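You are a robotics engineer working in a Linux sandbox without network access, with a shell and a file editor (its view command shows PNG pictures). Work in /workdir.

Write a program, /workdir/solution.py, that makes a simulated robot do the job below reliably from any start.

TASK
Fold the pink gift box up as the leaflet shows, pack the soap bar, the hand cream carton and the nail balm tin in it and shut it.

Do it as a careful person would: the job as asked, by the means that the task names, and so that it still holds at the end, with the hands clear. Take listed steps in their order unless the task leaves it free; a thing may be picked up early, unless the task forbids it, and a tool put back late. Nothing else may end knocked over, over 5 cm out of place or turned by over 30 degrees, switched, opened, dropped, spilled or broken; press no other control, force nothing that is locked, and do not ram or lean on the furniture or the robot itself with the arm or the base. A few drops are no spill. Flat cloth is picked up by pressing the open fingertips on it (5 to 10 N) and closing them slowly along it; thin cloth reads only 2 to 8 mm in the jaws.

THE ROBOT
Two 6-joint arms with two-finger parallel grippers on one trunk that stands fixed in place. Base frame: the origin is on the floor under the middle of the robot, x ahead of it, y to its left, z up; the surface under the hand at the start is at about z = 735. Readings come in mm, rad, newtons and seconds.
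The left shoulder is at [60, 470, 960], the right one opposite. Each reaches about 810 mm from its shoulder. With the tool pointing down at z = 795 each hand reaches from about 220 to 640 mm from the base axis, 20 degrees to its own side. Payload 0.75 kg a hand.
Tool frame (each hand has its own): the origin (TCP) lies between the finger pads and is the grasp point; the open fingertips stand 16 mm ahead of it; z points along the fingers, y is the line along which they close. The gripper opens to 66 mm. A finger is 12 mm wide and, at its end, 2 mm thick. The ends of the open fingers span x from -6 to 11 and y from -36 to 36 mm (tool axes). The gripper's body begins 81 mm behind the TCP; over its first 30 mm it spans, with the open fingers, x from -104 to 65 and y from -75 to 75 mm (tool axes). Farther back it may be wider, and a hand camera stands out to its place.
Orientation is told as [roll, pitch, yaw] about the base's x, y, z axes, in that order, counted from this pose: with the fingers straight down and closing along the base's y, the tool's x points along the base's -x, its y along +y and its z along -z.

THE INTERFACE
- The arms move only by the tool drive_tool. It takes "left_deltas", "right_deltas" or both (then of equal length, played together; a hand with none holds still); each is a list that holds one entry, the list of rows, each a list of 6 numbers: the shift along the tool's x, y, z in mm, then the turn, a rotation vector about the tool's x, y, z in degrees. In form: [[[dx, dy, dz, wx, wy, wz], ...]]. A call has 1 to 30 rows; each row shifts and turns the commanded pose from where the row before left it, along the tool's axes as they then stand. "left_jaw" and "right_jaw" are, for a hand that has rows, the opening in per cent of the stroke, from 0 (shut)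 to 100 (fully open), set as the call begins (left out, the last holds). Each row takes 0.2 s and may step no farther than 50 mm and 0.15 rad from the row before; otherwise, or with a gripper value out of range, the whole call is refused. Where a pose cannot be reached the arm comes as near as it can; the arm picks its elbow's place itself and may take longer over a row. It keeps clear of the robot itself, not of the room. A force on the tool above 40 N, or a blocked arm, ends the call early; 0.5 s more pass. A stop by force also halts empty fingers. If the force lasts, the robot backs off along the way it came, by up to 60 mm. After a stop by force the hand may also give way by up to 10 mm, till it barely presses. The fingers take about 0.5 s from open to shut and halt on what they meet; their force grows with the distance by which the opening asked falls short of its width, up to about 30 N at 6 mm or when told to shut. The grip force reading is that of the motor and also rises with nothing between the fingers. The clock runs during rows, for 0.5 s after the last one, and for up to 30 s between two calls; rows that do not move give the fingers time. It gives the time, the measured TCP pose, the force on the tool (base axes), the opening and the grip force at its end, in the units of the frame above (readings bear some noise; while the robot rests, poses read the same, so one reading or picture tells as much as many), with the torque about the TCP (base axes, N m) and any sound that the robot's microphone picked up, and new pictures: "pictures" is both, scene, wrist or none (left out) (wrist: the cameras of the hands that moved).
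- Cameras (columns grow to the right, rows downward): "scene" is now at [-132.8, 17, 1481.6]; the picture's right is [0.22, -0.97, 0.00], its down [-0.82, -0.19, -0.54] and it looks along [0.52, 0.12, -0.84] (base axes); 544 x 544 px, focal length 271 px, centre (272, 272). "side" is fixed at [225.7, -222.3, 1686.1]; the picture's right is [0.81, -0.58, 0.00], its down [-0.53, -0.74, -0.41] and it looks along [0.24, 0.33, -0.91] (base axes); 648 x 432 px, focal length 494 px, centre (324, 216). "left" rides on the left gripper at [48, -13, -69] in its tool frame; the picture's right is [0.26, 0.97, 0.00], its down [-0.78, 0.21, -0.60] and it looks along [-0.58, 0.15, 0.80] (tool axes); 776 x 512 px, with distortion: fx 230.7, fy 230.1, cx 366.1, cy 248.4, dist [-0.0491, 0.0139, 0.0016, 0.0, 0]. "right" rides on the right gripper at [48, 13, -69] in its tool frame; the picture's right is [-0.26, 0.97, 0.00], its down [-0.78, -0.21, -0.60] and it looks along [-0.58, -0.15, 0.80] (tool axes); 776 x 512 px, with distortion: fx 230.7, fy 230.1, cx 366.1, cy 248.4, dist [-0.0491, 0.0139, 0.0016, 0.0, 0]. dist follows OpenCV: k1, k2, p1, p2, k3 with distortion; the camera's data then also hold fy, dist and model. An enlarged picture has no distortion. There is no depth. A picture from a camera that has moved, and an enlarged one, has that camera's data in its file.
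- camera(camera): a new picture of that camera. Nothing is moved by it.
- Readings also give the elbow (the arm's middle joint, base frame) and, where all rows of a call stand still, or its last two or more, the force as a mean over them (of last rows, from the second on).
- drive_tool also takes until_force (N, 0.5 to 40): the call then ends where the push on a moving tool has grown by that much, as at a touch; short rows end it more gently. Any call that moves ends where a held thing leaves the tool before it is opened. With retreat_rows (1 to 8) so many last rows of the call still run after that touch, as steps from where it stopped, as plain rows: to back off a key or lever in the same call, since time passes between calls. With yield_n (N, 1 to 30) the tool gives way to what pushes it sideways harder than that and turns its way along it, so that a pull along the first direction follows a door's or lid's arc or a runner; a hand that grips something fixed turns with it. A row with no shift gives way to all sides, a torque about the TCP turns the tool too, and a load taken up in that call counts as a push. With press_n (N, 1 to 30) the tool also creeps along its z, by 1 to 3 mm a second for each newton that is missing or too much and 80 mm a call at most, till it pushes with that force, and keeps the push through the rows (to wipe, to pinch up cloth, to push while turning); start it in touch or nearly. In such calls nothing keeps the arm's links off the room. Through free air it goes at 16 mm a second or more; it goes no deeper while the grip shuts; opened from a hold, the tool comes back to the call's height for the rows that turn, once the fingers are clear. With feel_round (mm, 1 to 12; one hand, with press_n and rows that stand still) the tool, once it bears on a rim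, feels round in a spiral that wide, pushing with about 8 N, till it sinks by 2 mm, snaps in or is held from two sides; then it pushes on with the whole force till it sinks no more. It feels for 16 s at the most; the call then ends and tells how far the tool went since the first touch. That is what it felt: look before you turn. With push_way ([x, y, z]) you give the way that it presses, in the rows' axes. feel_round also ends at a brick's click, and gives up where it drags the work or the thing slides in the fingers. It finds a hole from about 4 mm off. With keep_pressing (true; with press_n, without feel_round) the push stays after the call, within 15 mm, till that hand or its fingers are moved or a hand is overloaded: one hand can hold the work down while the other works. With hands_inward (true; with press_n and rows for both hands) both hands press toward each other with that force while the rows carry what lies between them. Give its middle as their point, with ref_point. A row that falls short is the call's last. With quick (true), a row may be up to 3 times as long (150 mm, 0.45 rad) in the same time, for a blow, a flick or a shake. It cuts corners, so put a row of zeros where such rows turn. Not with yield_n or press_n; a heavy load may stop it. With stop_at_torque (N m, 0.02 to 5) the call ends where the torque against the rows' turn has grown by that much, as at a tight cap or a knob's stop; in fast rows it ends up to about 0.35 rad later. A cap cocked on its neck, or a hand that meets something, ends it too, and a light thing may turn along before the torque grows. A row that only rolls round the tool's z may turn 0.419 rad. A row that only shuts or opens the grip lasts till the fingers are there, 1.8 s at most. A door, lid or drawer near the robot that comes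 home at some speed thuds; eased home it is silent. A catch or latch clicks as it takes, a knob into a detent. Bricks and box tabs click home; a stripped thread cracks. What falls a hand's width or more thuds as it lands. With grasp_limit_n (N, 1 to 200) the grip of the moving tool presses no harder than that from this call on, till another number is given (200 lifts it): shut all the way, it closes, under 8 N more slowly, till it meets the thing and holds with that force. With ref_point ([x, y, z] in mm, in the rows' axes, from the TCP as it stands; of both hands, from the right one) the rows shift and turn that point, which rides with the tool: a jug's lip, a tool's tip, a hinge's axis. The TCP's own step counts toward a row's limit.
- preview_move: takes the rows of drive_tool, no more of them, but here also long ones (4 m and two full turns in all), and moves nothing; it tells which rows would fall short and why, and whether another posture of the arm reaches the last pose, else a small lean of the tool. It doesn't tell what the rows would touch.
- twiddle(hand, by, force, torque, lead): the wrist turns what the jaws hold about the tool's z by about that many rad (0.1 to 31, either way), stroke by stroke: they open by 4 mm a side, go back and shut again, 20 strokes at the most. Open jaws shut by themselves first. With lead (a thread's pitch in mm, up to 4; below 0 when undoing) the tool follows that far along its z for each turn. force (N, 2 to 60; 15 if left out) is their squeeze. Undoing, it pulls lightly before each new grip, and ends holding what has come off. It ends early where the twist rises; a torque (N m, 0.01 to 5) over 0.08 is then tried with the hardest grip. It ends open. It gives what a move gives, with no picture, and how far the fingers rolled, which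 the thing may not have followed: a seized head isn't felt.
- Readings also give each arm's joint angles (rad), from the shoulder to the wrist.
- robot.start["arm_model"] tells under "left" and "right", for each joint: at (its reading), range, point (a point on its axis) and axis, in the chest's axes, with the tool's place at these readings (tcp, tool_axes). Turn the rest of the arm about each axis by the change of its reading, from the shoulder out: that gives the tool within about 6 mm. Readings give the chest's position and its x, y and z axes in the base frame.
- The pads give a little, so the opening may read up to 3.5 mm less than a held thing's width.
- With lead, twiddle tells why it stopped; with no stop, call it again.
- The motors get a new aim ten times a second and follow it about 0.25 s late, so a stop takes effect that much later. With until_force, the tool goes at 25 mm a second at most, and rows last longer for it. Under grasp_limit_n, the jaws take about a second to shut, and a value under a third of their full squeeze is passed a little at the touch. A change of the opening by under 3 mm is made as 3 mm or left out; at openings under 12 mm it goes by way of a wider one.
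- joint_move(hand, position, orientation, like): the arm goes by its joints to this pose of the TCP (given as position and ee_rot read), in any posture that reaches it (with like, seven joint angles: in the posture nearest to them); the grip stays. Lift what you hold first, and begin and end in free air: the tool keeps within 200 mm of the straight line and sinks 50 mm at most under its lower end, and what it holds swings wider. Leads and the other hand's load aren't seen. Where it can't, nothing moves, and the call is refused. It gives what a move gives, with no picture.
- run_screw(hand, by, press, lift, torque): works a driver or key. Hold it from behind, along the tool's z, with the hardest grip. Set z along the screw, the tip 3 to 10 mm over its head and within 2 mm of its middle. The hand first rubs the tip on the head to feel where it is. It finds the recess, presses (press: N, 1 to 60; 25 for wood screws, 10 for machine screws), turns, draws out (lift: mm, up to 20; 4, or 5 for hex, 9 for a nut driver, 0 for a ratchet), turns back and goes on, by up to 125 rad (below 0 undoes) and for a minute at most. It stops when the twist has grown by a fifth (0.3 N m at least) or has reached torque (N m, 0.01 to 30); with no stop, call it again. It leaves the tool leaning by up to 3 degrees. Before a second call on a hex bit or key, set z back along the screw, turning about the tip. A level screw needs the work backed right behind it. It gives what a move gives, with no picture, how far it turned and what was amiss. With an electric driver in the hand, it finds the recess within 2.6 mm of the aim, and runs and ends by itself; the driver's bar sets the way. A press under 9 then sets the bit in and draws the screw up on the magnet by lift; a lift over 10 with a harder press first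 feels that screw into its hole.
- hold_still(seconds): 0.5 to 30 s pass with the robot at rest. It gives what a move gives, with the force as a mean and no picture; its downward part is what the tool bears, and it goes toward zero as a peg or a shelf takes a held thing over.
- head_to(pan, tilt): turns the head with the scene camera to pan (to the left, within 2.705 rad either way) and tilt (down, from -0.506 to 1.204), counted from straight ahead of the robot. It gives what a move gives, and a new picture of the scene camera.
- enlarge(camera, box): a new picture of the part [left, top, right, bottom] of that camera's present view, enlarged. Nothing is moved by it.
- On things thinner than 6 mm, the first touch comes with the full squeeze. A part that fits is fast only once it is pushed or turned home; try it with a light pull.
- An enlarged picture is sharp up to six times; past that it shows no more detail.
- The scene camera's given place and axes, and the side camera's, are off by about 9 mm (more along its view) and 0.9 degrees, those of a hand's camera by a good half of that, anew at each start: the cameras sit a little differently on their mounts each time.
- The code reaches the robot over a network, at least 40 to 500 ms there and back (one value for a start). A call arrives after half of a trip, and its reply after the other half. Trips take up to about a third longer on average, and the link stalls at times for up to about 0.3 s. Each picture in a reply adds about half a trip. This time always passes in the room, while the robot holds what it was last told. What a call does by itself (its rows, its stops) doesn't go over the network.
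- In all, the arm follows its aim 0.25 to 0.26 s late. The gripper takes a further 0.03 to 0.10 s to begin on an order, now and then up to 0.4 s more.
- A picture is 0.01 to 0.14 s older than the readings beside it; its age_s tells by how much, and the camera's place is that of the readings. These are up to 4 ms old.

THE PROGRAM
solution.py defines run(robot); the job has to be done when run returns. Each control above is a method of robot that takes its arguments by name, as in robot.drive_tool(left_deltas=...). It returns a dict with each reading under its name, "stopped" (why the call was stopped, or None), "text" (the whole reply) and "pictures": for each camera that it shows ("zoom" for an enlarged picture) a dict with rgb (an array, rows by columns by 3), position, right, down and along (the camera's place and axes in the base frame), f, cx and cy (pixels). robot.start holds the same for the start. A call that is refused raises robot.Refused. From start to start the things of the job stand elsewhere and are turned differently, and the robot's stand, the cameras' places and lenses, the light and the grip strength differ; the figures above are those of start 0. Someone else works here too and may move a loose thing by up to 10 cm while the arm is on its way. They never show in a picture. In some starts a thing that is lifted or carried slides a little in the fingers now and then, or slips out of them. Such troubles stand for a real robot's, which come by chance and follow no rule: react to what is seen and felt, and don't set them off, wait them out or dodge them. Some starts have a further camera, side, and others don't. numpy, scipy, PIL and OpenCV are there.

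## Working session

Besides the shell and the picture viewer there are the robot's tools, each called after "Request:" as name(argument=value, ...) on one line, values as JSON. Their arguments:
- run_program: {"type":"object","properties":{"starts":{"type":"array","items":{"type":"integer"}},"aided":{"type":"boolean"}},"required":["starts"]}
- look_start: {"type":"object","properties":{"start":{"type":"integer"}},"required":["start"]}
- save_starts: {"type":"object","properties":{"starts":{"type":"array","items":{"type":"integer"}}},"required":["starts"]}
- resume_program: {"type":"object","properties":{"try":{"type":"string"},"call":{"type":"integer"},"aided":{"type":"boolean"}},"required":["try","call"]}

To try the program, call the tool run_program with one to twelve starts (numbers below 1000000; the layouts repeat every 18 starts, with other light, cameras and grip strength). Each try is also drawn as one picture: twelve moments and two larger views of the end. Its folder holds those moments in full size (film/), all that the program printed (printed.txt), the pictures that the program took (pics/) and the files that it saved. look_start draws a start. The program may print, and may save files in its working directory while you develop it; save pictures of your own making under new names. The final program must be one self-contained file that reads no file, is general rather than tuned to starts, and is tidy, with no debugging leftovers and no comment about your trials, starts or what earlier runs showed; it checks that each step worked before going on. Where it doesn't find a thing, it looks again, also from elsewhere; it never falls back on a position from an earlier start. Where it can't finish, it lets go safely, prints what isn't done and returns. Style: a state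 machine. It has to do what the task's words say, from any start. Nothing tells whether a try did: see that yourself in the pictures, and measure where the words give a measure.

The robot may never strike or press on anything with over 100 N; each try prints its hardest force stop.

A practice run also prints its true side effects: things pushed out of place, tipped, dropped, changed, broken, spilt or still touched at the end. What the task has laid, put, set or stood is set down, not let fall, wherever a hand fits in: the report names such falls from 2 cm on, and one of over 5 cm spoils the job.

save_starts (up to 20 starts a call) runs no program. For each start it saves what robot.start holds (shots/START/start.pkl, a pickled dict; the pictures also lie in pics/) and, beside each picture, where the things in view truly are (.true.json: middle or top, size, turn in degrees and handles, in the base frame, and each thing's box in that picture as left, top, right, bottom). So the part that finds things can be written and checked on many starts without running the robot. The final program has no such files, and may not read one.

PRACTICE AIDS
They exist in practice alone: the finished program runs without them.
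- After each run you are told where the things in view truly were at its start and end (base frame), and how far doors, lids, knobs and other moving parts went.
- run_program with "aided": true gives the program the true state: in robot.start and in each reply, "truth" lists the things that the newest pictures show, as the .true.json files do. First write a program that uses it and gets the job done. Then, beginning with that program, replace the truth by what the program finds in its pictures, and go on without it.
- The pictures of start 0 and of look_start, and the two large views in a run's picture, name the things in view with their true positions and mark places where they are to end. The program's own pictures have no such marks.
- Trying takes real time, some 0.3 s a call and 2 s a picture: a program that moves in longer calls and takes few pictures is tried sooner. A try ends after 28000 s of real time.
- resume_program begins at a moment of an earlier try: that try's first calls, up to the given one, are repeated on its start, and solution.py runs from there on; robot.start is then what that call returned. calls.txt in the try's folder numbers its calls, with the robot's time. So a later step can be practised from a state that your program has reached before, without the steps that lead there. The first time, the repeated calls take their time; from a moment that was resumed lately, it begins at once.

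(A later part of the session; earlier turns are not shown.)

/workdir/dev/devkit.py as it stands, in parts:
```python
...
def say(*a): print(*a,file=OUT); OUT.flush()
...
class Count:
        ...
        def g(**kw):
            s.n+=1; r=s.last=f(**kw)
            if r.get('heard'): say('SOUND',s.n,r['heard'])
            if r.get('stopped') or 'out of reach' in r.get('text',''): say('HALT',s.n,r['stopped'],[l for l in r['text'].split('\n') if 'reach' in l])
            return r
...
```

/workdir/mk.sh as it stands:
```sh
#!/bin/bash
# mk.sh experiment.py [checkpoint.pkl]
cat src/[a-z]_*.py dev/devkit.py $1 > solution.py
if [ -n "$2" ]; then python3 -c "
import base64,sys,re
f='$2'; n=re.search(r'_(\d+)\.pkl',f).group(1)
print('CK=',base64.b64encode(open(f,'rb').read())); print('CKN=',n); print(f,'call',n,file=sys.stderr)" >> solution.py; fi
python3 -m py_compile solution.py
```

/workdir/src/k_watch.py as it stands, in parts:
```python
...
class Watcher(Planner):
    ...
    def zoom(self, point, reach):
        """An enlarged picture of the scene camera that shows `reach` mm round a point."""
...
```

```bash
cd /workdir && sed -n 290,530p dev/prim.py
```

```text
    m.move(arm,jaw=30,rest=3,grasp_limit_n=200)
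    m.move(arm,arm.true_pose(arm.q_goal).shifted(UP*65),speed=12)
    look(m,'locked')
FRONT_SPOTS=[(x,y,0,'side') for x in(-86,86) for y in(-25,10)]
def fork_lift(c,name,spot,R,flip,gap,angles):
    poses=[]
    for k,a in enumerate(angles):
        depth=16+8*max(0,k-2)/(len(angles)-3)
        poses.append(tool_pose(c.bent({'back':a}).frame(name)(vec(*spot,0)),R,TIP+vec(0,flip*(gap/2-.4+.095*depth),-depth)))
    poses[1]=poses[1].shifted(c.pose.R@vec(0,18,0)); poses[0]=poses[1].shifted(UP*35)
    return poses
def fold_wing(m,name,top=163,hold=10):
    s=-1 if 'left' in name else 1; GAP=44
    def W(c,a,pitch,last,flip):
        k=np.clip((a-115)/30,0,1); F=c.bent({'back':84,name:a}).frame(name); n=F.R[:,2]
        return tool_pose(F(vec(s*120,198,0)),turn(n,-s*(pitch+(last-pitch)*k))@axes_of(-F.R[:,1],-flip*n),TIP-(0,0,7))
    def build(arms):
        c=m.carton; plans=[]; b0=c.angles['back']; a0=c.angles[name]
        backs=[b0,b0,b0,b0+(84-b0)/3,b0+2*(84-b0)/3,84]; A=(a0,30,60,90,115,145,155,95)
        turns=[c.bent({'back':84,name:a,'flap':-10*(a>140)}) for a in A]
        for pitch in(0,10,20,30):
          for last in(25,35):
            for flip in(1,-1):
                poses=[W(c,a,pitch,last,flip) for a in A]
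                poses=fork_lift(c,name,(s*117,207),turn(c.pose.R[:,0],6)@poses[0].R,flip,GAP,backs)+poses
                plans+=[Plan(arm,poses,[GAP]*6+[2]*7+[20],((pitch-last)/30)**2+(last<30),pitch=pitch,last=last,flip=flip) for arm in arms]
        return plans,[Stage(st,(name,'flap','lid')) for st in [c.bent({'back':b}) for b in backs]+turns]
    p=team(m,build,FRONT_SPOTS,('floor',),name); arm=p.arm
    c=m.carton
    def P(a): return W(c,a,p.pitch,p.last,p.flip)
    def log(t): m.say(t,m.tip(arm),m.carton.pose.R.T@arm.force,arm.gap,grip(m,arm)); wshot(m,arm)
    m.travel(arm,p.path[0],GAP)
    m.move(arm,p.poses[1],speed=10,free=True)
    m.move(arm,*p.poses[2:6],speed=9); log('lifted')
    m.move(arm,p.poses[6],speed=12,jaw=0,rest=2); log('clamped')
    m.move(arm,*[P(a) for a in np.linspace(c.angles[name],115,12)[1:]],speed=22); log(115)
    m.move(arm,*[P(a) for a in np.linspace(115,top,7)[1:]],speed=22)
    m.robot.hold_still(seconds=hold); log('top')
    m.move(arm,*[P(a) for a in np.linspace(top,95,8)[1:]],speed=26,rest=0)
    m.move(arm,jaw=20)
    m.move(arm,P(95).shifted(UP*50),speed=12)
    look(m,name)
def bend_flap(m,top=100):
    GAP=44
    def build(arms):
        c=m.carton; plans=[]; b0=c.angles['back']
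        backs=[b0,b0,b0,b0+(75-b0)/3,b0+2*(75-b0)/3,75]
        turns=[c.bent({'back':b,'flap':a}) for b,a in ((75,0),(62,28),(b0+3,55),(b0,78),(b0,top),(b0,58),(b0,58))]
        for x in(-35,0,35):
          for pitch in(-40,-20,0,20,40):
            for flip in(1,-1):
                poses=[clamp(st,'flap',(x,248),(0,-1),pitch,-flip) for st in turns]
                poses[-1]=poses[-1].shifted(-poses[-1].R[:,2]*45)
                poses=fork_lift(c,'flap',(x-21*np.tan(np.radians(pitch)),269.3),turn(c.pose.R[:,0],15)@poses[0].R,flip,GAP,backs)+poses
                plans+=[Plan(arm,poses,[GAP]*6+[2]*5+[24]*2,(pitch/40)**2,x=x,pitch=pitch,flip=flip) for arm in arms]
        return plans,[Stage(st,('flap',)) for st in [c.bent({'back':b}) for b in backs]+turns]
    p=team(m,build,FRONT_SPOTS,('floor',),'flap'); arm=p.arm
    def log(t): m.say(t,m.tip(arm),m.carton.pose.R.T@arm.force,arm.gap,grip(m,arm)); wshot(m,arm)
    m.travel(arm,p.path[0],GAP)
    m.move(arm,p.poses[1],speed=10,free=True)
    m.move(arm,*p.poses[2:6],speed=9)
    m.move(arm,p.poses[6],speed=12,jaw=0,rest=2); log('clamped')
    m.move(arm,*p.poses[7:11],speed=14); log('top')
    m.move(arm,p.poses[9],p.poses[11],speed=20,rest=0); m.move(arm,jaw=24); m.move(arm,p.poses[12],speed=14)
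    look(m,'flap bent')
def roll_flap(m,top=165):
    def build(arms):
        c=m.carton; b0=c.angles['back']; a0=c.angles['flap']; plans=[]
        KEYS=[(b0-5,a0,0),(b0-5,a0,0),(b0,a0+2,0),((b0+84)/2,a0+5,0),(84,a0+12,20),(86,95,48),(86,115,48),(86,135,32),(86,152,20),(86,top,2+35*sind(top))]
        states=[c.bent({'back':k[0],'flap':k[1]}) for k in KEYS]
        for x in(-35,0,35):
            for pitch in(-40,-20,0,20,40):
              for flip in(1,-1):
                R=c.pose.R@turn((0,1,0),pitch)@axes_of(-UP,vec(0,-flip,0))
                poses=[press_on(st,'flap',(x,224+33),R,flip,k[2]) for k,st in zip(KEYS,states)]
                poses[0]=poses[0].shifted(UP*30)
                plans+=[Plan(arm,poses,[k[2] for k in KEYS],(pitch/30)**2,x=x,pitch=pitch,flip=flip) for arm in arms]
        return plans,[Stage(st,('flap','lid')) for st in [c,c]+states[2:]]
    p=team(m,build,FRONT_SPOTS,('floor',),'roll flap'); arm=p.arm
    def log(t): m.say(t,m.tip(arm,TIP+(0,p.flip*arm.gap/2,0)),m.carton.pose.R.T@arm.force,arm.gap,grip(m,arm)); wshot(m,arm)
    m.travel(arm,p.path[0],0)
    m.move(arm,p.poses[1],speed=8,free=True)
    for i in range(2,len(p.poses)):
        m.move(arm,p.poses[i],speed=8,jaw=p.gaps[i],rest=0)
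        if i in(4,5,7,9): log(i)
    m.robot.hold_still(seconds=8)
    m.move(arm,p.poses[-1].shifted(-m.carton.pose.R[:,1]*18),jaw=60,speed=8)
    m.move(arm,p.poses[-1].shifted(UP*70-m.carton.pose.R[:,1]*18),speed=8)
    look(m,'flap rolled')
SHUT=np.vstack([finger_corners(1,0,20),finger_corners(-1,0,20)])
def flank(R,way):
    "the shut fingers' foremost tip corner along `way` and how far their flank overhangs that way, in degrees"
    tip,root=SHUT[[0,1,2,3,8,9,10,11]]@R.T,SHUT[[4,5,6,7,12,13,14,15]]@R.T
    k=((tip+root)@way).argmax(); rise=root[k]-tip[k]
    return R.T@tip[k],np.degrees(np.arctan2(rise@way,rise[2]))
def crease(name):
    "middle of a panel's crease in the flat blank, the way out from it, the way along it, the panel's width"
    _,point,axis,outline=PANELS[name]; axis=vec(*axis,0); out=cross(UP,axis); P=np.c_[outline,np.zeros(len(outline))]
    d=(P-vec(*point,0))@out; r=d.max(); edge=P[d>r-0.5]
    return edge.mean(0)-r*out,out,axis,r
def rocked(c):
    "the box rocked back onto its lid"
    return Carton(pivot(c.pose((0,59.5,CARD/2)),c.pose.R[:,0],-c.angles['back'])@c.pose,c.angles)
def fold_flat(m,name,top,inset,wanted,press=0,ROLL=35,N=12,F=7,level=-1.6):
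    mid,out,axis,r=crease(name); wall=name in('left','right')
    def pose(c,y,pitch,flip,roll,gap,a,z=3.5):
        R=turn(axis,roll)@turn(out,pitch)@axes_of(-UP,flip*out)
        down=R.T@-UP
        at=vec(3.5+4.85*np.sign(down[0])*(abs(pitch)>3),-flip*(gap/2-0.4),16)
        return c.pose@tool_pose(mid-a*out+y*axis+z*UP,R,at)
    def final_roll(a):
        alpha=180-top-1.5
        return np.clip(85-np.degrees(np.arctan2(r*sind(alpha),r*cosd(alpha)-a)),25,ROLL) if top>120 else ROLL
    c=m.carton; a1=62-r
    plans=[Plan(arm,[pose(c,y,pitch,flip,*k) for k in((-2,66,a1,25),(-2,66,a1),(ROLL/2,60,a1),(ROLL,58,a1),(final_roll(inset-3),10,inset))],(66,66,60,58,10),(pitch/20)**2+(y/40)**2,y=y,pitch=pitch,flip=flip)
        for arm in m.arms.values() for y in((0,) if 'wing' in name else(-30,0,30)) for pitch in range(-36,37,12) for flip in(1,-1)]
    touch=('floor',name,name+' front ear',name+' back ear') if wall else('lid',name)
    stages=[Stage(c.bent({name:a}),touch) for a in(0,0,22,45,top)]
    if not m.best(plans,stages): why(m,plans,stages)
    p=m.choose(plans,stages,name); report(m,p,name); arm=p.arm
    P=lambda *a,**k:pose(m.carton,p.y,p.pitch,p.flip,*a,**k)
    def tips():
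        T=m.carton.pose.inv()@arm.true_pose(); c=[T(finger_corners(f,arm.gap)[:2]) for f in(-p.flip,p.flip)]
        return [vec((k[k[:,2].argmin()]-mid)@out,k[:,2].min()) for k in c]
    def log(t): m.say(t,*tips(),m.carton.pose.R.T@arm.force,arm.gap,grip(m,arm))
    let_go(m); m.park(m.other(arm))
    m.travel(arm,p.path[0],66)
    def span(a,th,roll):
        d=r*sind(th-roll)-a*sind(roll)
        return max(a*cosd(roll)+r*cosd(th-roll)-0.095*d-1,(a*sind(th)+1)/sind(th-roll) if th-roll>60 else 0)
    def land():
        rest=m.carton.angles[name]
        a0=min(inset if rest<75 else r+5,62.5-r*cosd(rest)+0.09*r*sind(rest))
        g=P(level,66,a0,9)
        m.move(arm,g,free=True); m.settle(arm,g,1.2,2)
        m.move(arm,P(level,66,a0),speed=2,rest=0)
        m.move(arm,push=np.linspace(arm.push,(0,0,-N),3),rest=1); log('down')
        return -tips()[0][0]
    def unfold(a0,roll):
        for gap in np.linspace(arm.gap,66,2+int((66-arm.gap)/14))[1:]: m.move(arm,P(roll,gap,a0),jaw=gap,rest=0,speed=12,grasp_limit_n=200,push=(0,0,-10))
        m.move(arm,P(level,66,a0),speed=12,rest=0,push=(0,0,-N))
    def leave(a0,z):
        m.move(arm,P(level,66,a0,9),push=(0,0,0),speed=4,rest=0)
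        m.move(arm,P(level,66,a0,z)); look(m,'stroke')
    for visit in range(5):
        if m.carton.angles[name]>=wanted: break
        a0=land(); rest=m.carton.angles[name]
        if rest<23:
            for stroke in range(4):
                g0=span(a0,rest,0)
                m.move(arm,P(level,g0,a0),speed=1.5,jaw=g0,rest=1)
                m.move(arm,jaw=g0-16,grasp_limit_n=F,rest=1); log('closed')
                d=max(1,r*sind(rest)); way=[]
                for roll in np.linspace(0,ROLL,9)[1:]:
                    th=roll+np.degrees(np.arcsin(min(1,(d+a0*sind(roll))/r))); way.append(P(roll,span(a0,th,roll)-roll/9,a0))
                m.move(arm,*way,speed=6,rest=8); log('rolled %.0f'%th)
                rest=0.615*th-9 if arm.gap>g0-14.5 or rest>12 else max(rest,4)
                unfold(a0,ROLL)
                if rest>23: break
            done=False; leave(a0,9); continue
        last=final_roll(a0-3)
        m.move(arm,P(6,span(a0,rest,6),a0),speed=4,jaw=span(a0,rest,6),rest=0); at=arm.gap; way=[]
        for th in np.arange(top,rest,-1.0)[::-1]:
            roll=np.clip(th-72,6,last); gap=span(a0,th,roll)
            if at-gap>5.5 or (th==top and at-gap>2):
                m.move(arm,P(roll,gap,a0),speed=30,jaw=gap,rest=0,grasp_limit_n=14); at=gap; log('%.0f %.0f'%(th,gap))
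        if top>120 and a0<r-6:
            m.move(arm,P(last,gap,a0),speed=3,push=(0,0,-16),jaw=0,rest=2); log('shut')
        if press and a0>=r-6:
            m.move(arm,P(press,gap,a0),speed=3,push=(0,0,-16)); log('flat'); roll=press
        m.robot.hold_still(seconds=8); wshot(m,arm)
        if press and a0>=r-6: m.move(arm,P(last,gap,a0),speed=6,push=(0,0,-12),rest=0); roll=last
        unfold(a0,roll); done=True; leave(a0,9)
    m.move(arm,P(level,66,a0,62))
def fork(lean,flip,way):
    "box-frame axes of a hand with its jaws along x, pointing along `way` (+1, -1 in y) by lean; the tips' foremost edge; the flank's overhang"
    R=turn((1,0,0),way*lean)@axes_of(-UP,vec(flip,0,0))
    camera=way*R[1,0]>0
    return R,vec(8.33 if camera else -1.37,0,16),(13.5 if camera else 20.5)-lean
def shut_lid(m,S=50,GAP=60,HOLD=57):
    c=m.carton; b0,l0=c.angles['back'],c.angles['lid']; f0=c.angles['flap']; Y=c.pose.R[:,1]
    KEYS=[(b0,l0,f0)]*3+[(b0+(90-b0)*k,l0,f0) for k in(1/3,2/3,1)]+[(91,l0+(HOLD+3-l0)*k,f0) for k in(1/4,2/4,3/4,1)]+[(90,HOLD+3,105),(90,77,100),(90,92,90)]
    states=[c.bent({'back':b,'lid':l,'flap':f}) for b,l,f in KEYS]
    plans=[]
    for first,lean in[(a,b) for a in(-15,0,15) for b in(10,20,30,40)]:
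        for flip in(1,-1):
            poses=[]
            for (b,l,f),st in zip(KEYS,states):
                tilt=b+l-90; d=np.interp(tilt,(-50,-10),(25,112.5-S))
                R,at,flare=fork(np.interp(tilt,(-50,10),(first,lean)),flip,-1); R=c.pose.R@R
                if tilt<flare: poses.append(tool_pose(st.frame('lid')(vec(0,224,-CARD/2))+d*c.pose.R@vec(0,sind(flare),-cosd(flare)),R,at))
                else: poses.append(press_on(st,'lid',(flip*GAP/2,111.5+S),R,1,GAP))
            poses[1]=poses[1].shifted(Y*(14+max(0,45*np.tan(np.radians(fork(first,flip,-1)[2]))))); poses[0]=poses[1].shifted(UP*50)
            for x in(-20,0,20):
                plans+=[Plan(arm,[p.shifted(c.pose.R[:,0]*x) for p in poses],GAP,(x/20)**2+((lean-25)/25)**2+((first-15)/30)**2,x=x,first=first,lean=lean,flip=flip) for arm in m.arms.values()]
    stages=[Stage(st,('lid','flap','left wing','right wing')) for st in states]
    works=[p for arm in m.arms.values() for p in m.best([p for p in plans if p.arm is arm],stages,count=30)]
    if not works: why(m,plans,stages)
    tucks=[]
    half=c.bent({'back':90,'lid':HOLD})
    way=[c.pose.inv()(half.bent({'flap':f}).frame('flap')(vec(0,269.3,-CARD/2))) for f in np.linspace(f0,105,5)]
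    way[-1][1]=-48
    way=[way[0]+(0,-14,40),way[0]+(0,-14,0)]+way
    for lean in(10,18,26,34,42):
        for flip in(1,-1):
            R,at,flare=fork(lean,flip,1); low=9.7*sind(lean); poses=[]
            for w in way:
                d=np.clip(w[2]-58.5-low,0,20)
                poses.append(c.pose@tool_pose(w-d*vec(0,np.tan(np.radians(flare))*(w[1]<-49),1),R,at))
            for x in(-20,0,20):
                tucks+=[Plan(arm,[p.shifted(c.pose.R[:,0]*x) for p in poses],GAP,(x/20)**2+((flare+3)/15)**2,x=x,lean=lean,flip=flip,flare=flare) for arm in m.arms.values()]
    tstage=[Stage(states[10],('flap','front','rim','inner','left front ear','right front ear'))]*len(way)
    full={id(w):w.bulk for w in works}
    for w in works: w.bulk=w.bulk[9:12]
    cost,p,t=m.pair(works,m.rank(tucks),tstage)
    if p is None:
        for w in works: report(m,w,'work')
        why(m,tucks,tstage); m.say([apart(np.array([h.bulk[-1] for h in m.rank(tucks) if h.arm is not w.arm and m.fits(h,tstage)]),w.bulk).max() for w in works])
    report(m,p,'push'); report(m,t,'tuck'); m.say('apart',apart(t.bulk[None],p.bulk))
    A,B=p.arm,t.arm
    moving=Stage(states[9]); moving.everything=moving.shunned=np.vstack([s.everything for s in stages[5:8]])
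    h=m.choose(pin_plans(m,B,[(x,-38,0,'side') for x in(-86,86)]),[stages[0],moving],'hold',full[id(p)][:10])
    let_go(m); m.park(A); pin(m,h,12)
    def log(arm,t): m.say(t,m.tip(A),c.pose.R.T@A.force,m.tip(B),c.pose.R.T@B.force,m.reply.get('heard')); wshot(m,arm)
    m.travel(A,p.path[0],GAP)
    m.move(A,p.poses[1],speed=12,free=True); m.move(A,*p.poses[2:6],speed=9); log(B,'upright')
    m.move(A,*p.poses[6:8],speed=5); log(B,'30'); m.move(A,*p.poses[8:10],speed=3); log(B,'57')
    m.move(B,B.true_pose().shifted(UP*4),push=(0,0,0),rest=0); m.move(B,B.true_pose().shifted(40*np.sign(h.x)*c.pose.R[:,0]+10*UP)); m.holder=None
    log(B,'alone'); m.carton=states[9]
    m.travel(B,t.path[0],GAP); m.move(B,t.poses[1],speed=8,free=True); log(B,'ready')
    m.move(B,*t.poses[2:5],speed=4); log(B,'half'); m.move(B,*t.poses[5:],speed=3); log(B,'in')
    m.move(A,p.poses[11],speed=2); log(B,'74')
    m.move(B,t.poses[-1].shifted(c.pose.R@vec(0,-45,20)),speed=8); log(B,'off')
    m.move(A,p.poses[12],speed=2); log(B,'shut'); m.move(A,push=np.linspace(A.push,(0,0,-8),3)); log(B,'pressed')
    m.robot.hold_still(seconds=10)
    for k in(6,20,70): m.move(A,p.poses[12].shifted(UP*k),push=(0,0,0),speed=3); log(B,'up %d'%k)
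    look(m,'free'); m.robot.hold_still(seconds=20); look(m,'later')
```

```bash
cd /workdir && ls runs | tail -30; ls runs/041_start4 runs/041_start4/pics runs/041_start12/pics; cat runs/041_start4/out.txt runs/041_start12/out.txt; cat sheet.py tmp/truth.py tmp/viz.py
```

```text
027_start5
028_start5
029_start5
030_start5
031_start14
031_start3
031_start9
032_start3
032_start9
033_start3
033_start9
034_start9
035_start5
036_start5
037_start5
038_start5
039_start5
040_start5
041_start0
041_start1
041_start10
041_start12
041_start13
041_start14
041_start15
041_start16
041_start2
041_start4
041_start7
041_start8
runs/041_start12/pics:
000_left.json
000_left.png
000_right.json
000_right.png
000_scene.json
000_scene.png
000_side.json
000_side.png
004_scene.json
004_scene.png
007_left.json
007_left.png
010_left.json
010_left.png
013_left.json
013_left.png
016_left.json
016_left.png
018_left.json
018_left.png
021_left.json
021_left.png
023_zoom.json
023_zoom.png
024_zoom.json
024_zoom.png
026_zoom.json
026_zoom.png

runs/041_start4:
blank.pkl
calls.txt
ck_cal_19.pkl
film
film.png
head.pkl
out.txt
pics
printed.txt
solution.py
tray.pkl
wide.pkl

runs/041_start4/pics:
000_left.json
000_left.png
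000_right.json
000_right.png
000_scene.json
000_scene.png
000_side.json
000_side.png
004_scene.json
004_scene.png
007_left.json
007_left.png
010_left.json
010_left.png
013_left.json
013_left.png
016_left.json
016_left.png
018_left.json
018_left.png
021_left.json
021_left.png
023_zoom.json
023_zoom.png
024_zoom.json
024_zoom.png
025_zoom.json
025_zoom.png
mount 0.984375
mount 0.9841269841269841
[332.  58. -54.] 0.6788818487802473
cal left [ 2.7 -2.2  2.5] [0.2]
cal left [ 0.6 -1.1  2. ] [0.3 0.5]
cal left [ 2.3 -2.3 -1.3] [0.8 1.4 0.6]
False [330.4  61.4 -54. ] [0. 0. 0.] [0. 0. 0.]
[-0.2  0.7 -0.6  0.4 -0.1  1.3  0.  -0.1  0.2 -1.   1.1  0.  -0.7 -0.2  0.1  0.3  0.6 -0.1 -1.   0.6  0.  -0.2]
[0. 0. 0. 0. 0. 0. 0. 0. 0. 0. 0. 0. 0. 0. 0. 0. 0. 0. 0. 0. 0. 0.]
['stopped', 'text', '3.83 times; it has an f, cx and cy of its own', 'truth', 'pictures']
mount 1.0
mount 1.0
[260. 170. -48.] 0.5281343250473236
False [260. 170. -48.] [0. 0. 0.] [0. 0. 0.]
[0. 0. 0. 0. 0. 0. 0. 0. 0. 0. 0. 0. 0. 0. 0. 0. 0. 0. 0. 0. 0. 0.]
[0. 0. 0. 0. 0. 0. 0. 0. 0. 0. 0. 0. 0. 0. 0. 0. 0. 0. 0. 0. 0. 0.]
['stopped', 'text', '3.75 times; it has an f, cx and cy of its own', 'truth', 'pictures']
import sys,glob,cv2,numpy as np
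# sheet.py pattern [cols] [slice] [width]
R=sorted(glob.glob('/workdir/runs/*'))[-1]
pat=sys.argv[1] if len(sys.argv)>1 else 'zoom'
F=sorted(glob.glob(pat if '/' in pat else R+f'/pics/*{pat}.png')); cols=int(sys.argv[2]) if len(sys.argv)>2 else 3
if len(sys.argv)>3 and sys.argv[3]!='-': F=eval('F['+sys.argv[3]+']') if ':' in sys.argv[3] else [F[int(i)] for i in sys.argv[3].split(',')]
W=int(sys.argv[4]) if len(sys.argv)>4 else 1320//cols
ims=[]
for f in F:
    im=cv2.imread(f); im=cv2.resize(im,(W,int(W*im.shape[0]/im.shape[1])),interpolation=cv2.INTER_AREA); cv2.putText(im,f.split('/')[-1][:-4],(3,16),0,0.55,(255,0,0),2); ims.append(im)
H=max(i.shape[0] for i in ims); ims=[np.vstack([i,np.zeros((H-i.shape[0],W,3),np.uint8)]) for i in ims]
while len(ims)%cols: ims.append(ims[0]*0)
cv2.imwrite('/workdir/tmp/a.png',np.vstack([np.hstack(ims[i:i+cols]) for i in range(0,len(ims),cols)]))
import json,glob,pickle,numpy as np
def truth(i):
    T={}
    for f in sorted(glob.glob(f'/workdir/shots/{i}/pics/*.true.json')):
        for t in json.load(open(f))['things']: T[t['name']]=t
    return T
def start(i): return pickle.load(open(f'/workdir/shots/{i}/start.pkl','rb'))
import cv2,json,numpy as np
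def load(path):
    c=json.load(open(path.replace('.png','.json')))
    c={k:(np.array(v,float) if isinstance(v,list) else v) for k,v in c.items()}
    c['rgb']=cv2.imread(path)[:,:,::-1].copy()
    return c
def project(c,P):
    d=np.asarray(P,float)-c['position']
    z=d@c['along']; x=d@c['right']/z; y=d@c['down']/z
    if 'dist' in c:
        k1,k2,p1,p2,k3=c['dist']; r2=x*x+y*y; g=1+k1*r2+k2*r2*r2+k3*r2**3
        x,y=x*g+2*p1*x*y+p2*(r2+2*x*x), y*g+p1*(r2+2*y*y)+2*p2*x*y
    return np.stack([c['cx']+c['f']*x,c['cy']+c.get('fy',c['f'])*y],-1)
def rect(c,centre,yaw,xr,yr,s,z=737):
    a=np.radians(yaw)
    X,Y=np.meshgrid(np.arange(xr[0],xr[1],1/s),np.arange(yr[1],yr[0],-1/s))
    P=np.stack([centre[0]+X*np.cos(a)-Y*np.sin(a),centre[1]+X*np.sin(a)+Y*np.cos(a),np.full_like(X,z)],-1)
    uv=project(c,P).astype(np.float32)-0.5
    return cv2.remap(c['rgb'],uv[...,0],uv[...,1],cv2.INTER_LINEAR)[:,:,::-1].copy()
```

```bash
cd /workdir && python3 - <<'E'
import glob,cv2,numpy as np
ims=[]
for s in (4,12):
    for f in sorted(glob.glob(f'runs/041_start{s}/pics/*left.png'))[1:]:
        ims.append(cv2.resize(cv2.imread(f),(440,290),interpolation=cv2.INTER_AREA))
cv2.imwrite('tmp/a.png',np.vstack([np.hstack(ims[i:i+3]) for i in range(0,12,3)]))
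E
```

```text
(no output)
```

View /workdir/tmp/a.png

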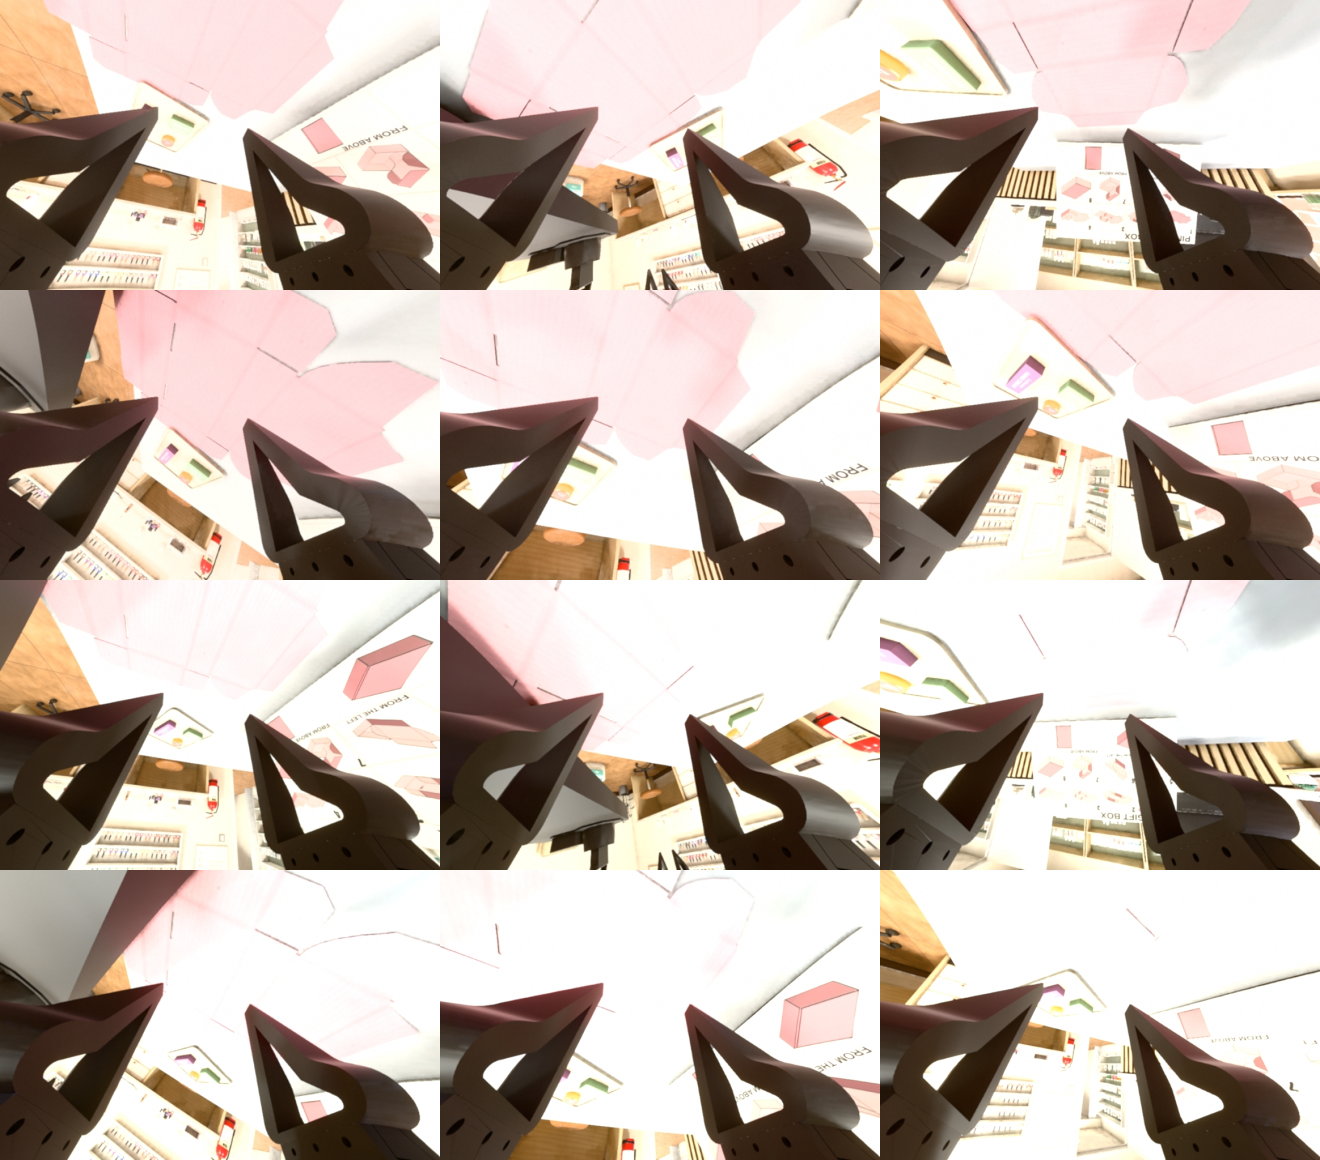

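```bash
cd /workdir && python3 - <<'E'
import glob,cv2,numpy as np
np.set_printoptions(precision=0,suppress=True,linewidth=200)
for d in sorted(glob.glob('runs/041_start*'),key=lambda d:int(d.split('start')[1])):
    for cam in('left','right','scene'):
        o=[]
        for f in sorted(glob.glob(d+f'/pics/*{cam}.png')):
            im=cv2.imread(f); g=im.mean(2)
            o.append('%3.0f/%3.0f/%2.0f'%(g.mean(),np.median(g),100*(im.min(2)>248).mean()))
        print(d[9:],cam,' '.join(o))
E
cat runs/041_start12/pics/007_left.json
```

```text
start0 left 164/218/ 0 153/204/ 0 139/193/ 0 155/208/ 0 146/199/ 0 152/206/ 0 160/217/ 0
start0 right 142/161/ 0 141/179/ 0 149/199/ 0 171/215/ 1 159/201/ 0 165/214/ 0 153/209/ 1
start0 scene 166/159/17 168/159/21
start1 left 130/147/ 0 167/210/ 0 174/223/ 2 185/232/10 167/221/ 0 179/222/ 0 182/227/ 0
start1 right 131/149/ 0 151/201/ 0 167/219/ 2 161/213/ 1 165/210/ 0 169/218/ 0 164/219/ 4
start1 scene 158/161/ 0 156/148/ 0
start2 left 152/197/ 0 139/183/ 0 134/180/ 0 148/196/ 0 141/194/ 0 146/189/ 0 148/195/ 0
start2 right 143/172/ 0
start2 scene 150/142/ 0 153/148/ 0
start4 left 155/190/ 2 181/235/15 181/241/17 185/235/26 168/225/ 3 188/241/25 190/241/25
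start4 right 136/149/ 0
start4 scene 140/132/ 0 144/134/ 0
start7 left 127/172/ 0 132/183/ 0 134/181/ 0 127/168/ 0 141/193/ 0 136/182/ 0 129/179/ 0
start7 right 142/161/ 0 131/134/ 1 156/210/ 3 141/181/ 0 163/200/ 3 130/158/ 0 154/204/ 6
start7 scene 133/125/ 0 136/126/ 0
start8 left 161/202/10 156/202/ 0 162/218/ 0 161/212/ 1 143/191/ 0 156/205/ 0 161/213/ 0
start8 right 139/156/ 0 139/165/ 0 133/182/ 0 158/197/ 0 145/180/ 0 144/187/ 0 144/187/ 0
start8 scene 146/141/ 0 146/138/ 0
start10 left 152/193/18 173/229/ 9 159/221/ 1 175/226/ 7 154/212/ 0 177/238/21 189/244/31
start10 right 162/197/17 159/209/ 0 152/207/ 0 161/210/ 0 175/226/ 3 163/212/ 0 161/217/ 0
start10 scene 148/149/ 0 144/124/ 0
start12 left 189/252/50 179/239/30 173/241/38 188/252/50 174/239/41 192/254/58 192/254/58
start12 right 122/102/ 0
start12 scene 156/149/12 165/166/11
start13 left 147/187/ 0 147/194/ 0 153/205/ 0 163/206/ 0 151/200/ 0 157/203/ 0 147/191/ 0
start13 right 125/123/ 0 139/144/ 0 142/197/ 0 143/183/ 0 151/199/ 0 148/195/ 0 146/190/ 1
start13 scene 165/168/ 0 166/168/ 0
start14 left 122/160/ 0 126/167/ 0 116/152/ 0 122/162/ 0 127/174/ 0 140/183/ 0 121/157/ 0
start14 right 118/135/ 0
start14 scene 150/152/ 0 143/127/ 0
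start15 left 149/186/ 0 165/210/ 0 154/199/ 0 171/219/ 0 159/208/ 0 181/229/11 148/186/ 0
start15 right 153/183/ 0 154/198/ 0 151/201/ 0 138/186/ 0 174/215/ 0 159/207/ 0 159/210/ 0
start15 scene 162/163/ 0 159/155/ 0
start16 left 153/204/ 0 154/203/ 0 143/190/ 0 153/204/ 0 156/209/ 0 157/204/ 0 156/208/ 0
start16 right 156/186/ 7 156/178/15 159/215/ 2 146/175/ 0 168/212/ 6 150/193/ 0 164/217/11
start16 scene 152/150/ 0 154/150/ 0
{"position": [270.0, 263.6, 994.5], "right": [0.4636, 0.8837, -0.0648], "down": [0.582, -0.2485, 0.7743], "along": [0.6681, -0.3967, -0.6295], "f": 230.7, "cx": 366.1, "cy": 248.4, "fy": 230.1, "dist": [-0.0491, 0.0139, 0.0016, 0.0, 0], "model": "radial", "age_s": 0.014}
```

```bash
cd /workdir && python3 - <<'E'
import glob,cv2,numpy as np
ims=[]
for s,c in ((1,'left'),(10,'left'),(16,'right'),(15,'left'),(12,'left')):
    F=sorted(glob.glob(f'runs/041_start{s}/pics/*{c}.png'))
    for f in [F[0],F[1],F[4],F[5]]:
        ims.append(cv2.resize(cv2.imread(f),(340,224),interpolation=cv2.INTER_AREA))
cv2.imwrite('tmp/a.png',np.vstack([np.hstack(ims[i:i+4]) for i in range(0,20,4)]))
E
```

```text
(no output)
```

View /workdir/tmp/a.png

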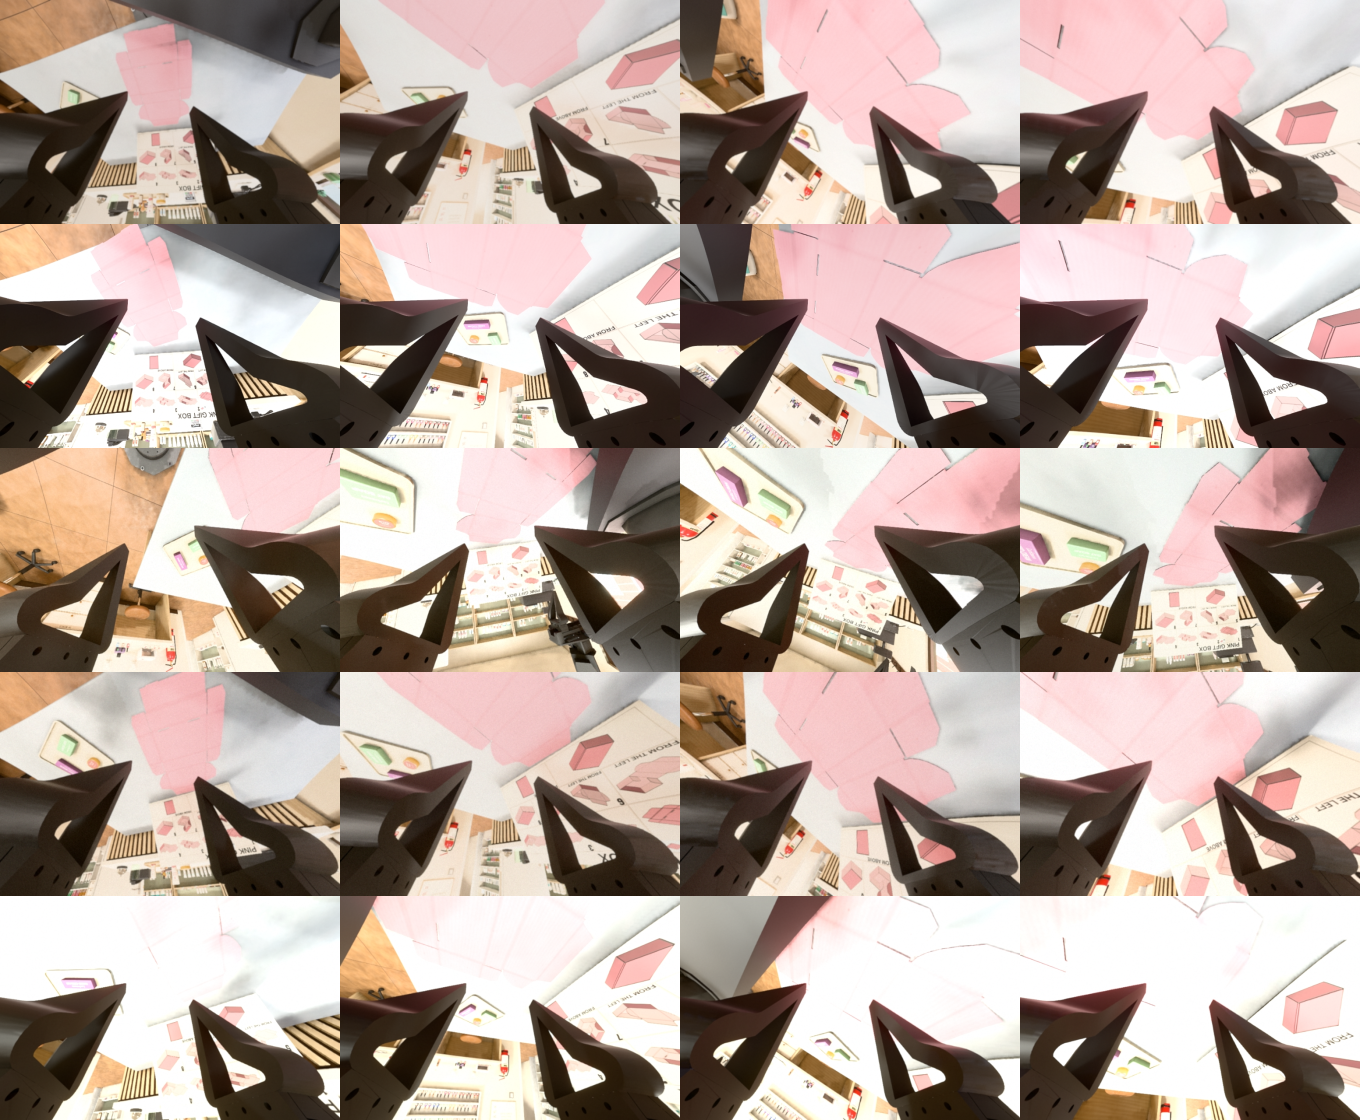

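```bash
cd /workdir && python3 - <<'E'
import glob,cv2,numpy as np
ims=[]
for s in (0,12,7):
    F=sorted(glob.glob(f'runs/041_start{s}/pics/*scene.png'))[-1:]+sorted(glob.glob(f'runs/041_start{s}/pics/*zoom.png'))[-3:]
    for f in F:
        ims.append(cv2.resize(cv2.imread(f),(340,340),interpolation=cv2.INTER_AREA))
cv2.imwrite('tmp/a.png',np.vstack([np.hstack(ims[i:i+4]) for i in range(0,12,4)]))
E
```

```text
(no output)
```

View /workdir/tmp/a.png

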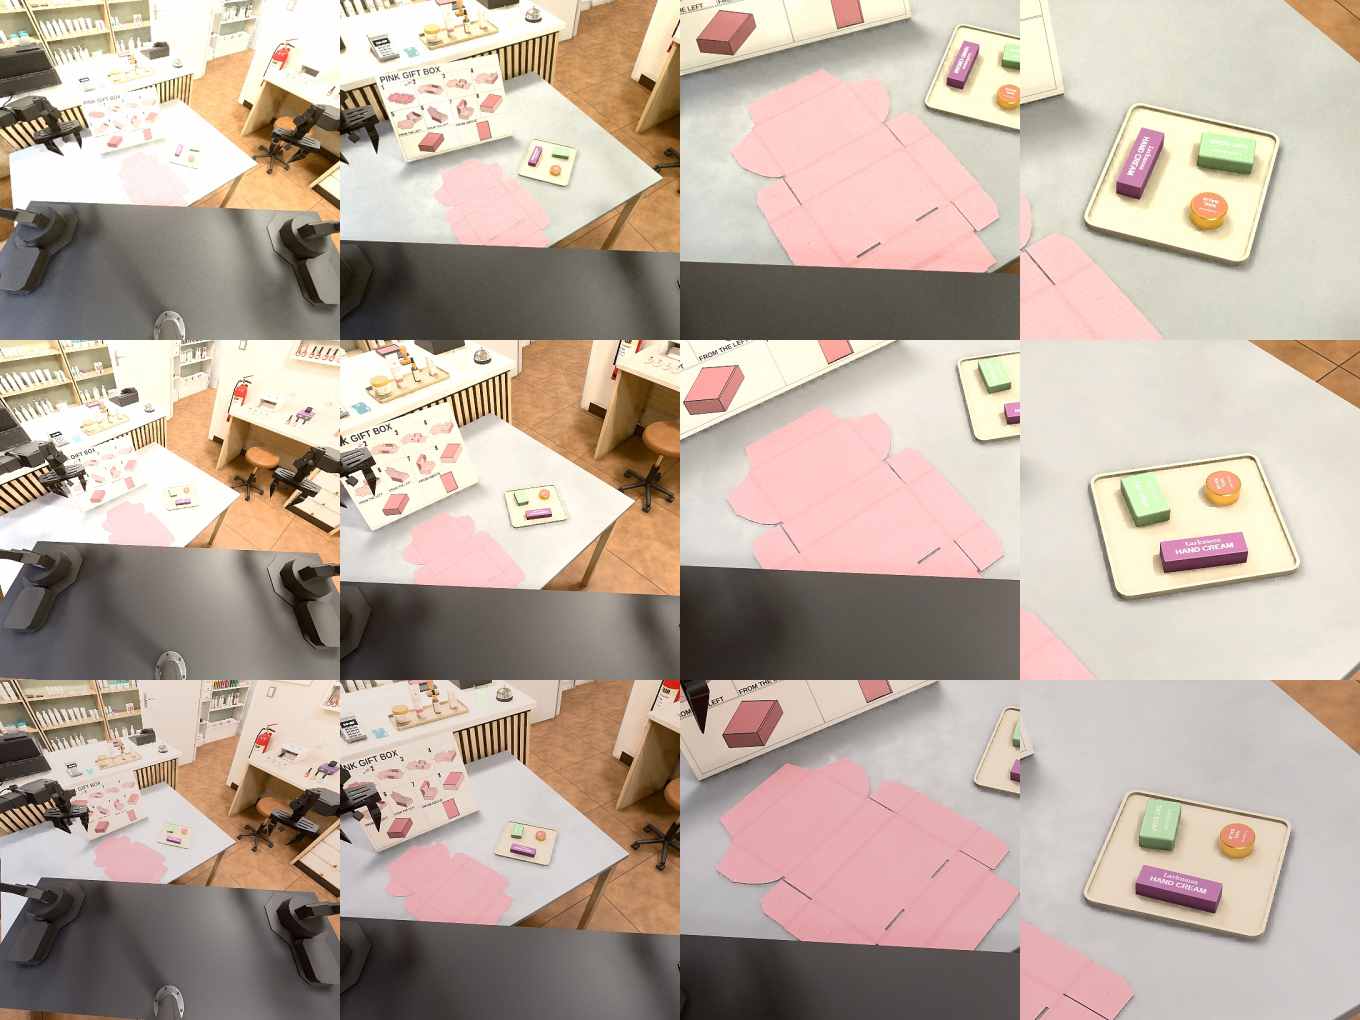

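```bash
cd /workdir && head -30 runs/041_start12/calls.txt | cut -c1-100; cat > dev/e2.py <<'E'
def run(robot):
    for box in ([0,0,776,190],[100,0,676,200],[0,0,388,256],[388,0,776,256],[200,0,560,238],[130,0,640,336],[230,100,500,278],[0,0,776,512]):
        try:
            r=robot.enlarge(camera='left',box=box); p=r['pictures']['zoom']
            say(box,p['rgb'].shape,{k:v for k,v in p.items() if k!='rgb'},r['text'])
        except robot.Refused as e: say(box,e)
    p=robot.camera(camera='left')['pictures']['left']; say({k:v for k,v in p.items() if k!='rgb'})
E
./mk.sh dev/e2.py
```

```text
1 3.6 s drive_tool
2 8.0 s drive_tool
3 9.3 s head_to
4 14.8 s drive_tool
5 14.9 s camera
6 20.3 s drive_tool
7 20.4 s camera
8 27.2 s drive_tool
9 27.5 s camera
10 33.7 s drive_tool
11 33.8 s camera
12 36.8 s drive_tool
13 37.1 s camera
14 40.7 s drive_tool
15 40.9 s camera
16 45.4 s drive_tool
17 45.6 s enlarge
18 46.0 s enlarge
19 46.3 s enlarge
```

Request:
resume_program(try="041_start12", call=13)

```text
start 12: the program ran to its end; ended at 40 s after 9 calls; force stops 0; side effects: none; picture: runs/042_start12/film.png
truly, at the start (base frame, mm): pink gift box middle [261.0, 170.0, 736.0], turned -49.0 degrees; soap bar middle [578.0, 22.0, 749.0], turned -160.0 degrees; pink gift box inside top [262.0, 171.0, 737.0], turned -49.0 degrees; hand cream carton middle [503.0, -43.0, 749.0], turned -78.0 degrees; nail balm tin middle [599.0, -66.0, 748.0], turned -166.0 degrees; pink gift box right back ear middle [399.0, 142.0, 736.0], turned to 0.0 degrees (shut 90.0, open 0.0); pink gift box back wall middle [326.0, 227.0, 736.0], turned to -0.0 degrees (shut 90.0, open 0.0); pink gift box right lid wing middle [457.0, 206.0, 736.0], turned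 to 0.0 degrees (shut 90.0, open 0.0); pink gift box right side middle [335.0, 86.0, 736.0], turned to -0.0 degrees (shut 90.0, open 0.0); pink gift box lid middle [387.0, 281.0, 736.0], turned to -0.0 degrees (shut 90.0, open 0.0); pink gift box lid flap middle [446.0, 332.0, 736.0], turned to -0.0 degrees (shut 90.0, open 0.0); pink gift box right front ear middle [270.0, 29.0, 736.0], turned to -0.0 degrees (shut 90.0, open 0.0); pink gift box left back ear middle [252.0, 310.0, 736.0], turned to 0.0 degrees (shut 90.0, open 0.0); pink gift box front wall middle [197.0, 114.0, 736.0], turned to -0.0 degrees (shut 90.0, open 0.0); pink gift box left lid wing middle [323.0, 359.0, 736.0], turned to 0.0 degrees (shut 90.0, open 0.0); pink gift box left side middle [187.0, 254.0, 736.0], turned to -0.0 degrees (shut 90.0, open 0.0)
truly, at the end (base frame, mm): pink gift box middle [261.0, 170.0, 736.0], turned -49.0 degrees; soap bar middle [578.0, 22.0, 749.0], turned -160.0 degrees; pink gift box inside top [262.0, 171.0, 737.0], turned -49.0 degrees; hand cream carton middle [503.0, -43.0, 749.0], turned -78.0 degrees; nail balm tin middle [599.0, -66.0, 748.0], turned -166.0 degrees; pink gift box lid middle [387.0, 281.0, 736.0], turned to -0.0 degrees (shut 90.0, open 0.0); pink gift box back wall middle [326.0, 227.0, 736.0], turned to -0.0 degrees (shut 90.0, open 0.0); pink gift box right lid wing middle [457.0, 206.0, 736.0], turned to 0.0 degrees (shut 90.0, open 0.0); pink gift box left lid wing middle [323.0, 359.0, 736.0], turned to 0.0 degrees (shut 90.0, open 0.0); pink gift box right back ear middle [399.0, 142.0, 736.0], turned to 0.0 degrees (shut 90.0, open 0.0); pink gift box lid flap middle [446.0, 332.0, 736.0], turned to -0.0 degrees (shut 90.0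, open 0.0); pink gift box left back ear middle [252.0, 310.0, 736.0], turned to 0.0 degrees (shut 90.0, open 0.0); pink gift box right side middle [335.0, 86.0, 736.0], turned to -0.0 degrees (shut 90.0, open 0.0); pink gift box left side middle [187.0, 254.0, 736.0], turned to -0.0 degrees (shut 90.0, open 0.0); pink gift box front wall middle [197.0, 114.0, 736.0], turned to -0.0 degrees (shut 90.0, open 0.0); pink gift box right front ear middle [270.0, 29.0, 736.0], turned to -0.0 degrees (shut 90.0, open 0.0)
truly, parts that move: pink gift box right back ear turns from 90 (shut) to 0 (open) degrees: 0 at the start, 0 to 0 on the way, 0 at the end; pink gift box back wall turns from 90 (shut) to 0 (open) degrees: -0 at the start, -0 to -0 on the way, -0 at the end; pink gift box right lid wing turns from 90 (shut) to 0 (open) degrees: 0 at the start, 0 to 0 on the way, 0 at the end; pink gift box right side turns from 90 (shut) to 0 (open) degrees: -0 at the start, -0 to -0 on the way, -0 at the end; pink gift box lid turns from 90 (shut) to 0 (open) degrees: -0 at the start, -0 to -0 on the way, -0 at the end; pink gift box lid flap turns from 90 (shut) to 0 (open) degrees: -0 at the start, -0 to -0 on the way, -0 at the end; pink gift box right front ear turns from 90 (shut) to 0 (open) degrees: -0 at the start, -0 to -0 on the way, -0 at the end; pink gift box left back ear turns from 90 (shut) to 0 (open) degrees: 0 at the start, 0 to 0 on the way, 0 at the end
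```

```bash
cd /workdir && cut -c1-520 runs/042_start12/out.txt; python3 sheet.py zoom 3
```

```text
[0, 0, 776, 190] (513, 776, 3) {'position': array([318.8, 266.1, 922.7]), 'right': array([0.4, 0.9, 0. ]), 'down': array([ 0.8, -0.3,  0.5]), 'along': array([ 0.5, -0.2, -0.9]), 'f': 226.0, 'cx': 369.8, 'cy': 269.7, 'age_s': 0.042} 0.98 times; it has an f, cx and cy of its own
[100, 0, 676, 200] (513, 776, 3) {'position': array([318.8, 266.1, 922.7]), 'right': array([0.4, 0.9, 0. ]), 'down': array([ 0.8, -0.3,  0.5]), 'along': array([ 0.5, -0.2, -0.9]), 'f': 297.2, 'cx': 358.9, 'cy': 354.6, 'age_s': 0.022} 1.29 times; it has an f, cx and cy of its own
[0, 0, 388, 256] (513, 776, 3) {'position': array([318.8, 266.1, 922.7]), 'right': array([0.4, 0.9, 0. ]), 'down': array([ 0.8, -0.3,  0.5]), 'along': array([ 0.5, -0.2, -0.9]), 'f': 438.9, 'cx': 725.6, 'cy': 498.4, 'age_s': 0.019} 1.90 times; it has an f, cx and cy of its own
[388, 0, 776, 256] (513, 776, 3) {'position': array([318.8, 266.1, 922.7]), 'right': array([0.4, 0.9, 0. ]), 'down': array([ 0.8, -0.3,  0.5]), 'along': array([ 0.5, -0.2, -0.9]), 'f': 440.0, 'cx': -18.7, 'cy': 498.4, 'age_s': 0.033} 1.91 times; it has an f, cx and cy of its own
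[200, 0, 560, 238] (513, 776, 3) {'position': array([318.8, 266.1, 922.7]), 'right': array([0.4, 0.9, 0. ]), 'down': array([ 0.8, -0.3,  0.5]), 'along': array([ 0.5, -0.2, -0.9]), 'f': 470.5, 'cx': 358.3, 'cy': 534.2, 'age_s': 0.033} 2.04 times; it has an f, cx and cy of its own
[130, 0, 640, 336] (513, 776, 3) {'position': array([318.8, 266.1, 922.7]), 'right': array([0.4, 0.9, 0. ]), 'down': array([ 0.8, -0.3,  0.5]), 'along': array([ 0.5, -0.2, -0.9]), 'f': 336.1, 'cx': 358.5, 'cy': 380.1, 'age_s': 0.034} 1.46 times; it has an f, cx and cy of its own
[230, 100, 500, 278] (513, 776, 3) {'position': array([318.8, 266.1, 922.7]), 'right': array([0.4, 0.9, 0. ]), 'down': array([ 0.8, -0.3,  0.5]), 'along': array([ 0.5, -0.2, -0.9]), 'f': 641.4, 'cx': 391.1, 'cy': 428.9, 'age_s': 0.037} 2.78 times; it has an f, cx and cy of its own
[0, 0, 776, 512] (513, 776, 3) {'position': array([318.9, 266.1, 922.7]), 'right': array([0.4, 0.9, 0. ]), 'down': array([ 0.8, -0.3,  0.5]), 'along': array([ 0.5, -0.2, -0.9]), 'f': 221.2, 'cx': 376.5, 'cy': 250.1, 'age_s': 0.018} 0.96 times; it has an f, cx and cy of its own
{'position': array([318.9, 266.1, 922.7]), 'right': array([0.4, 0.9, 0. ]), 'down': array([ 0.8, -0.3,  0.5]), 'along': array([ 0.5, -0.2, -0.9]), 'f': 230.7, 'cx': 366.1, 'cy': 248.4, 'fy': 230.1, 'dist': array([-0.,  0.,  0.,  0.,  0.]), 'model': 'radial', 'age_s': 0.038}
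```

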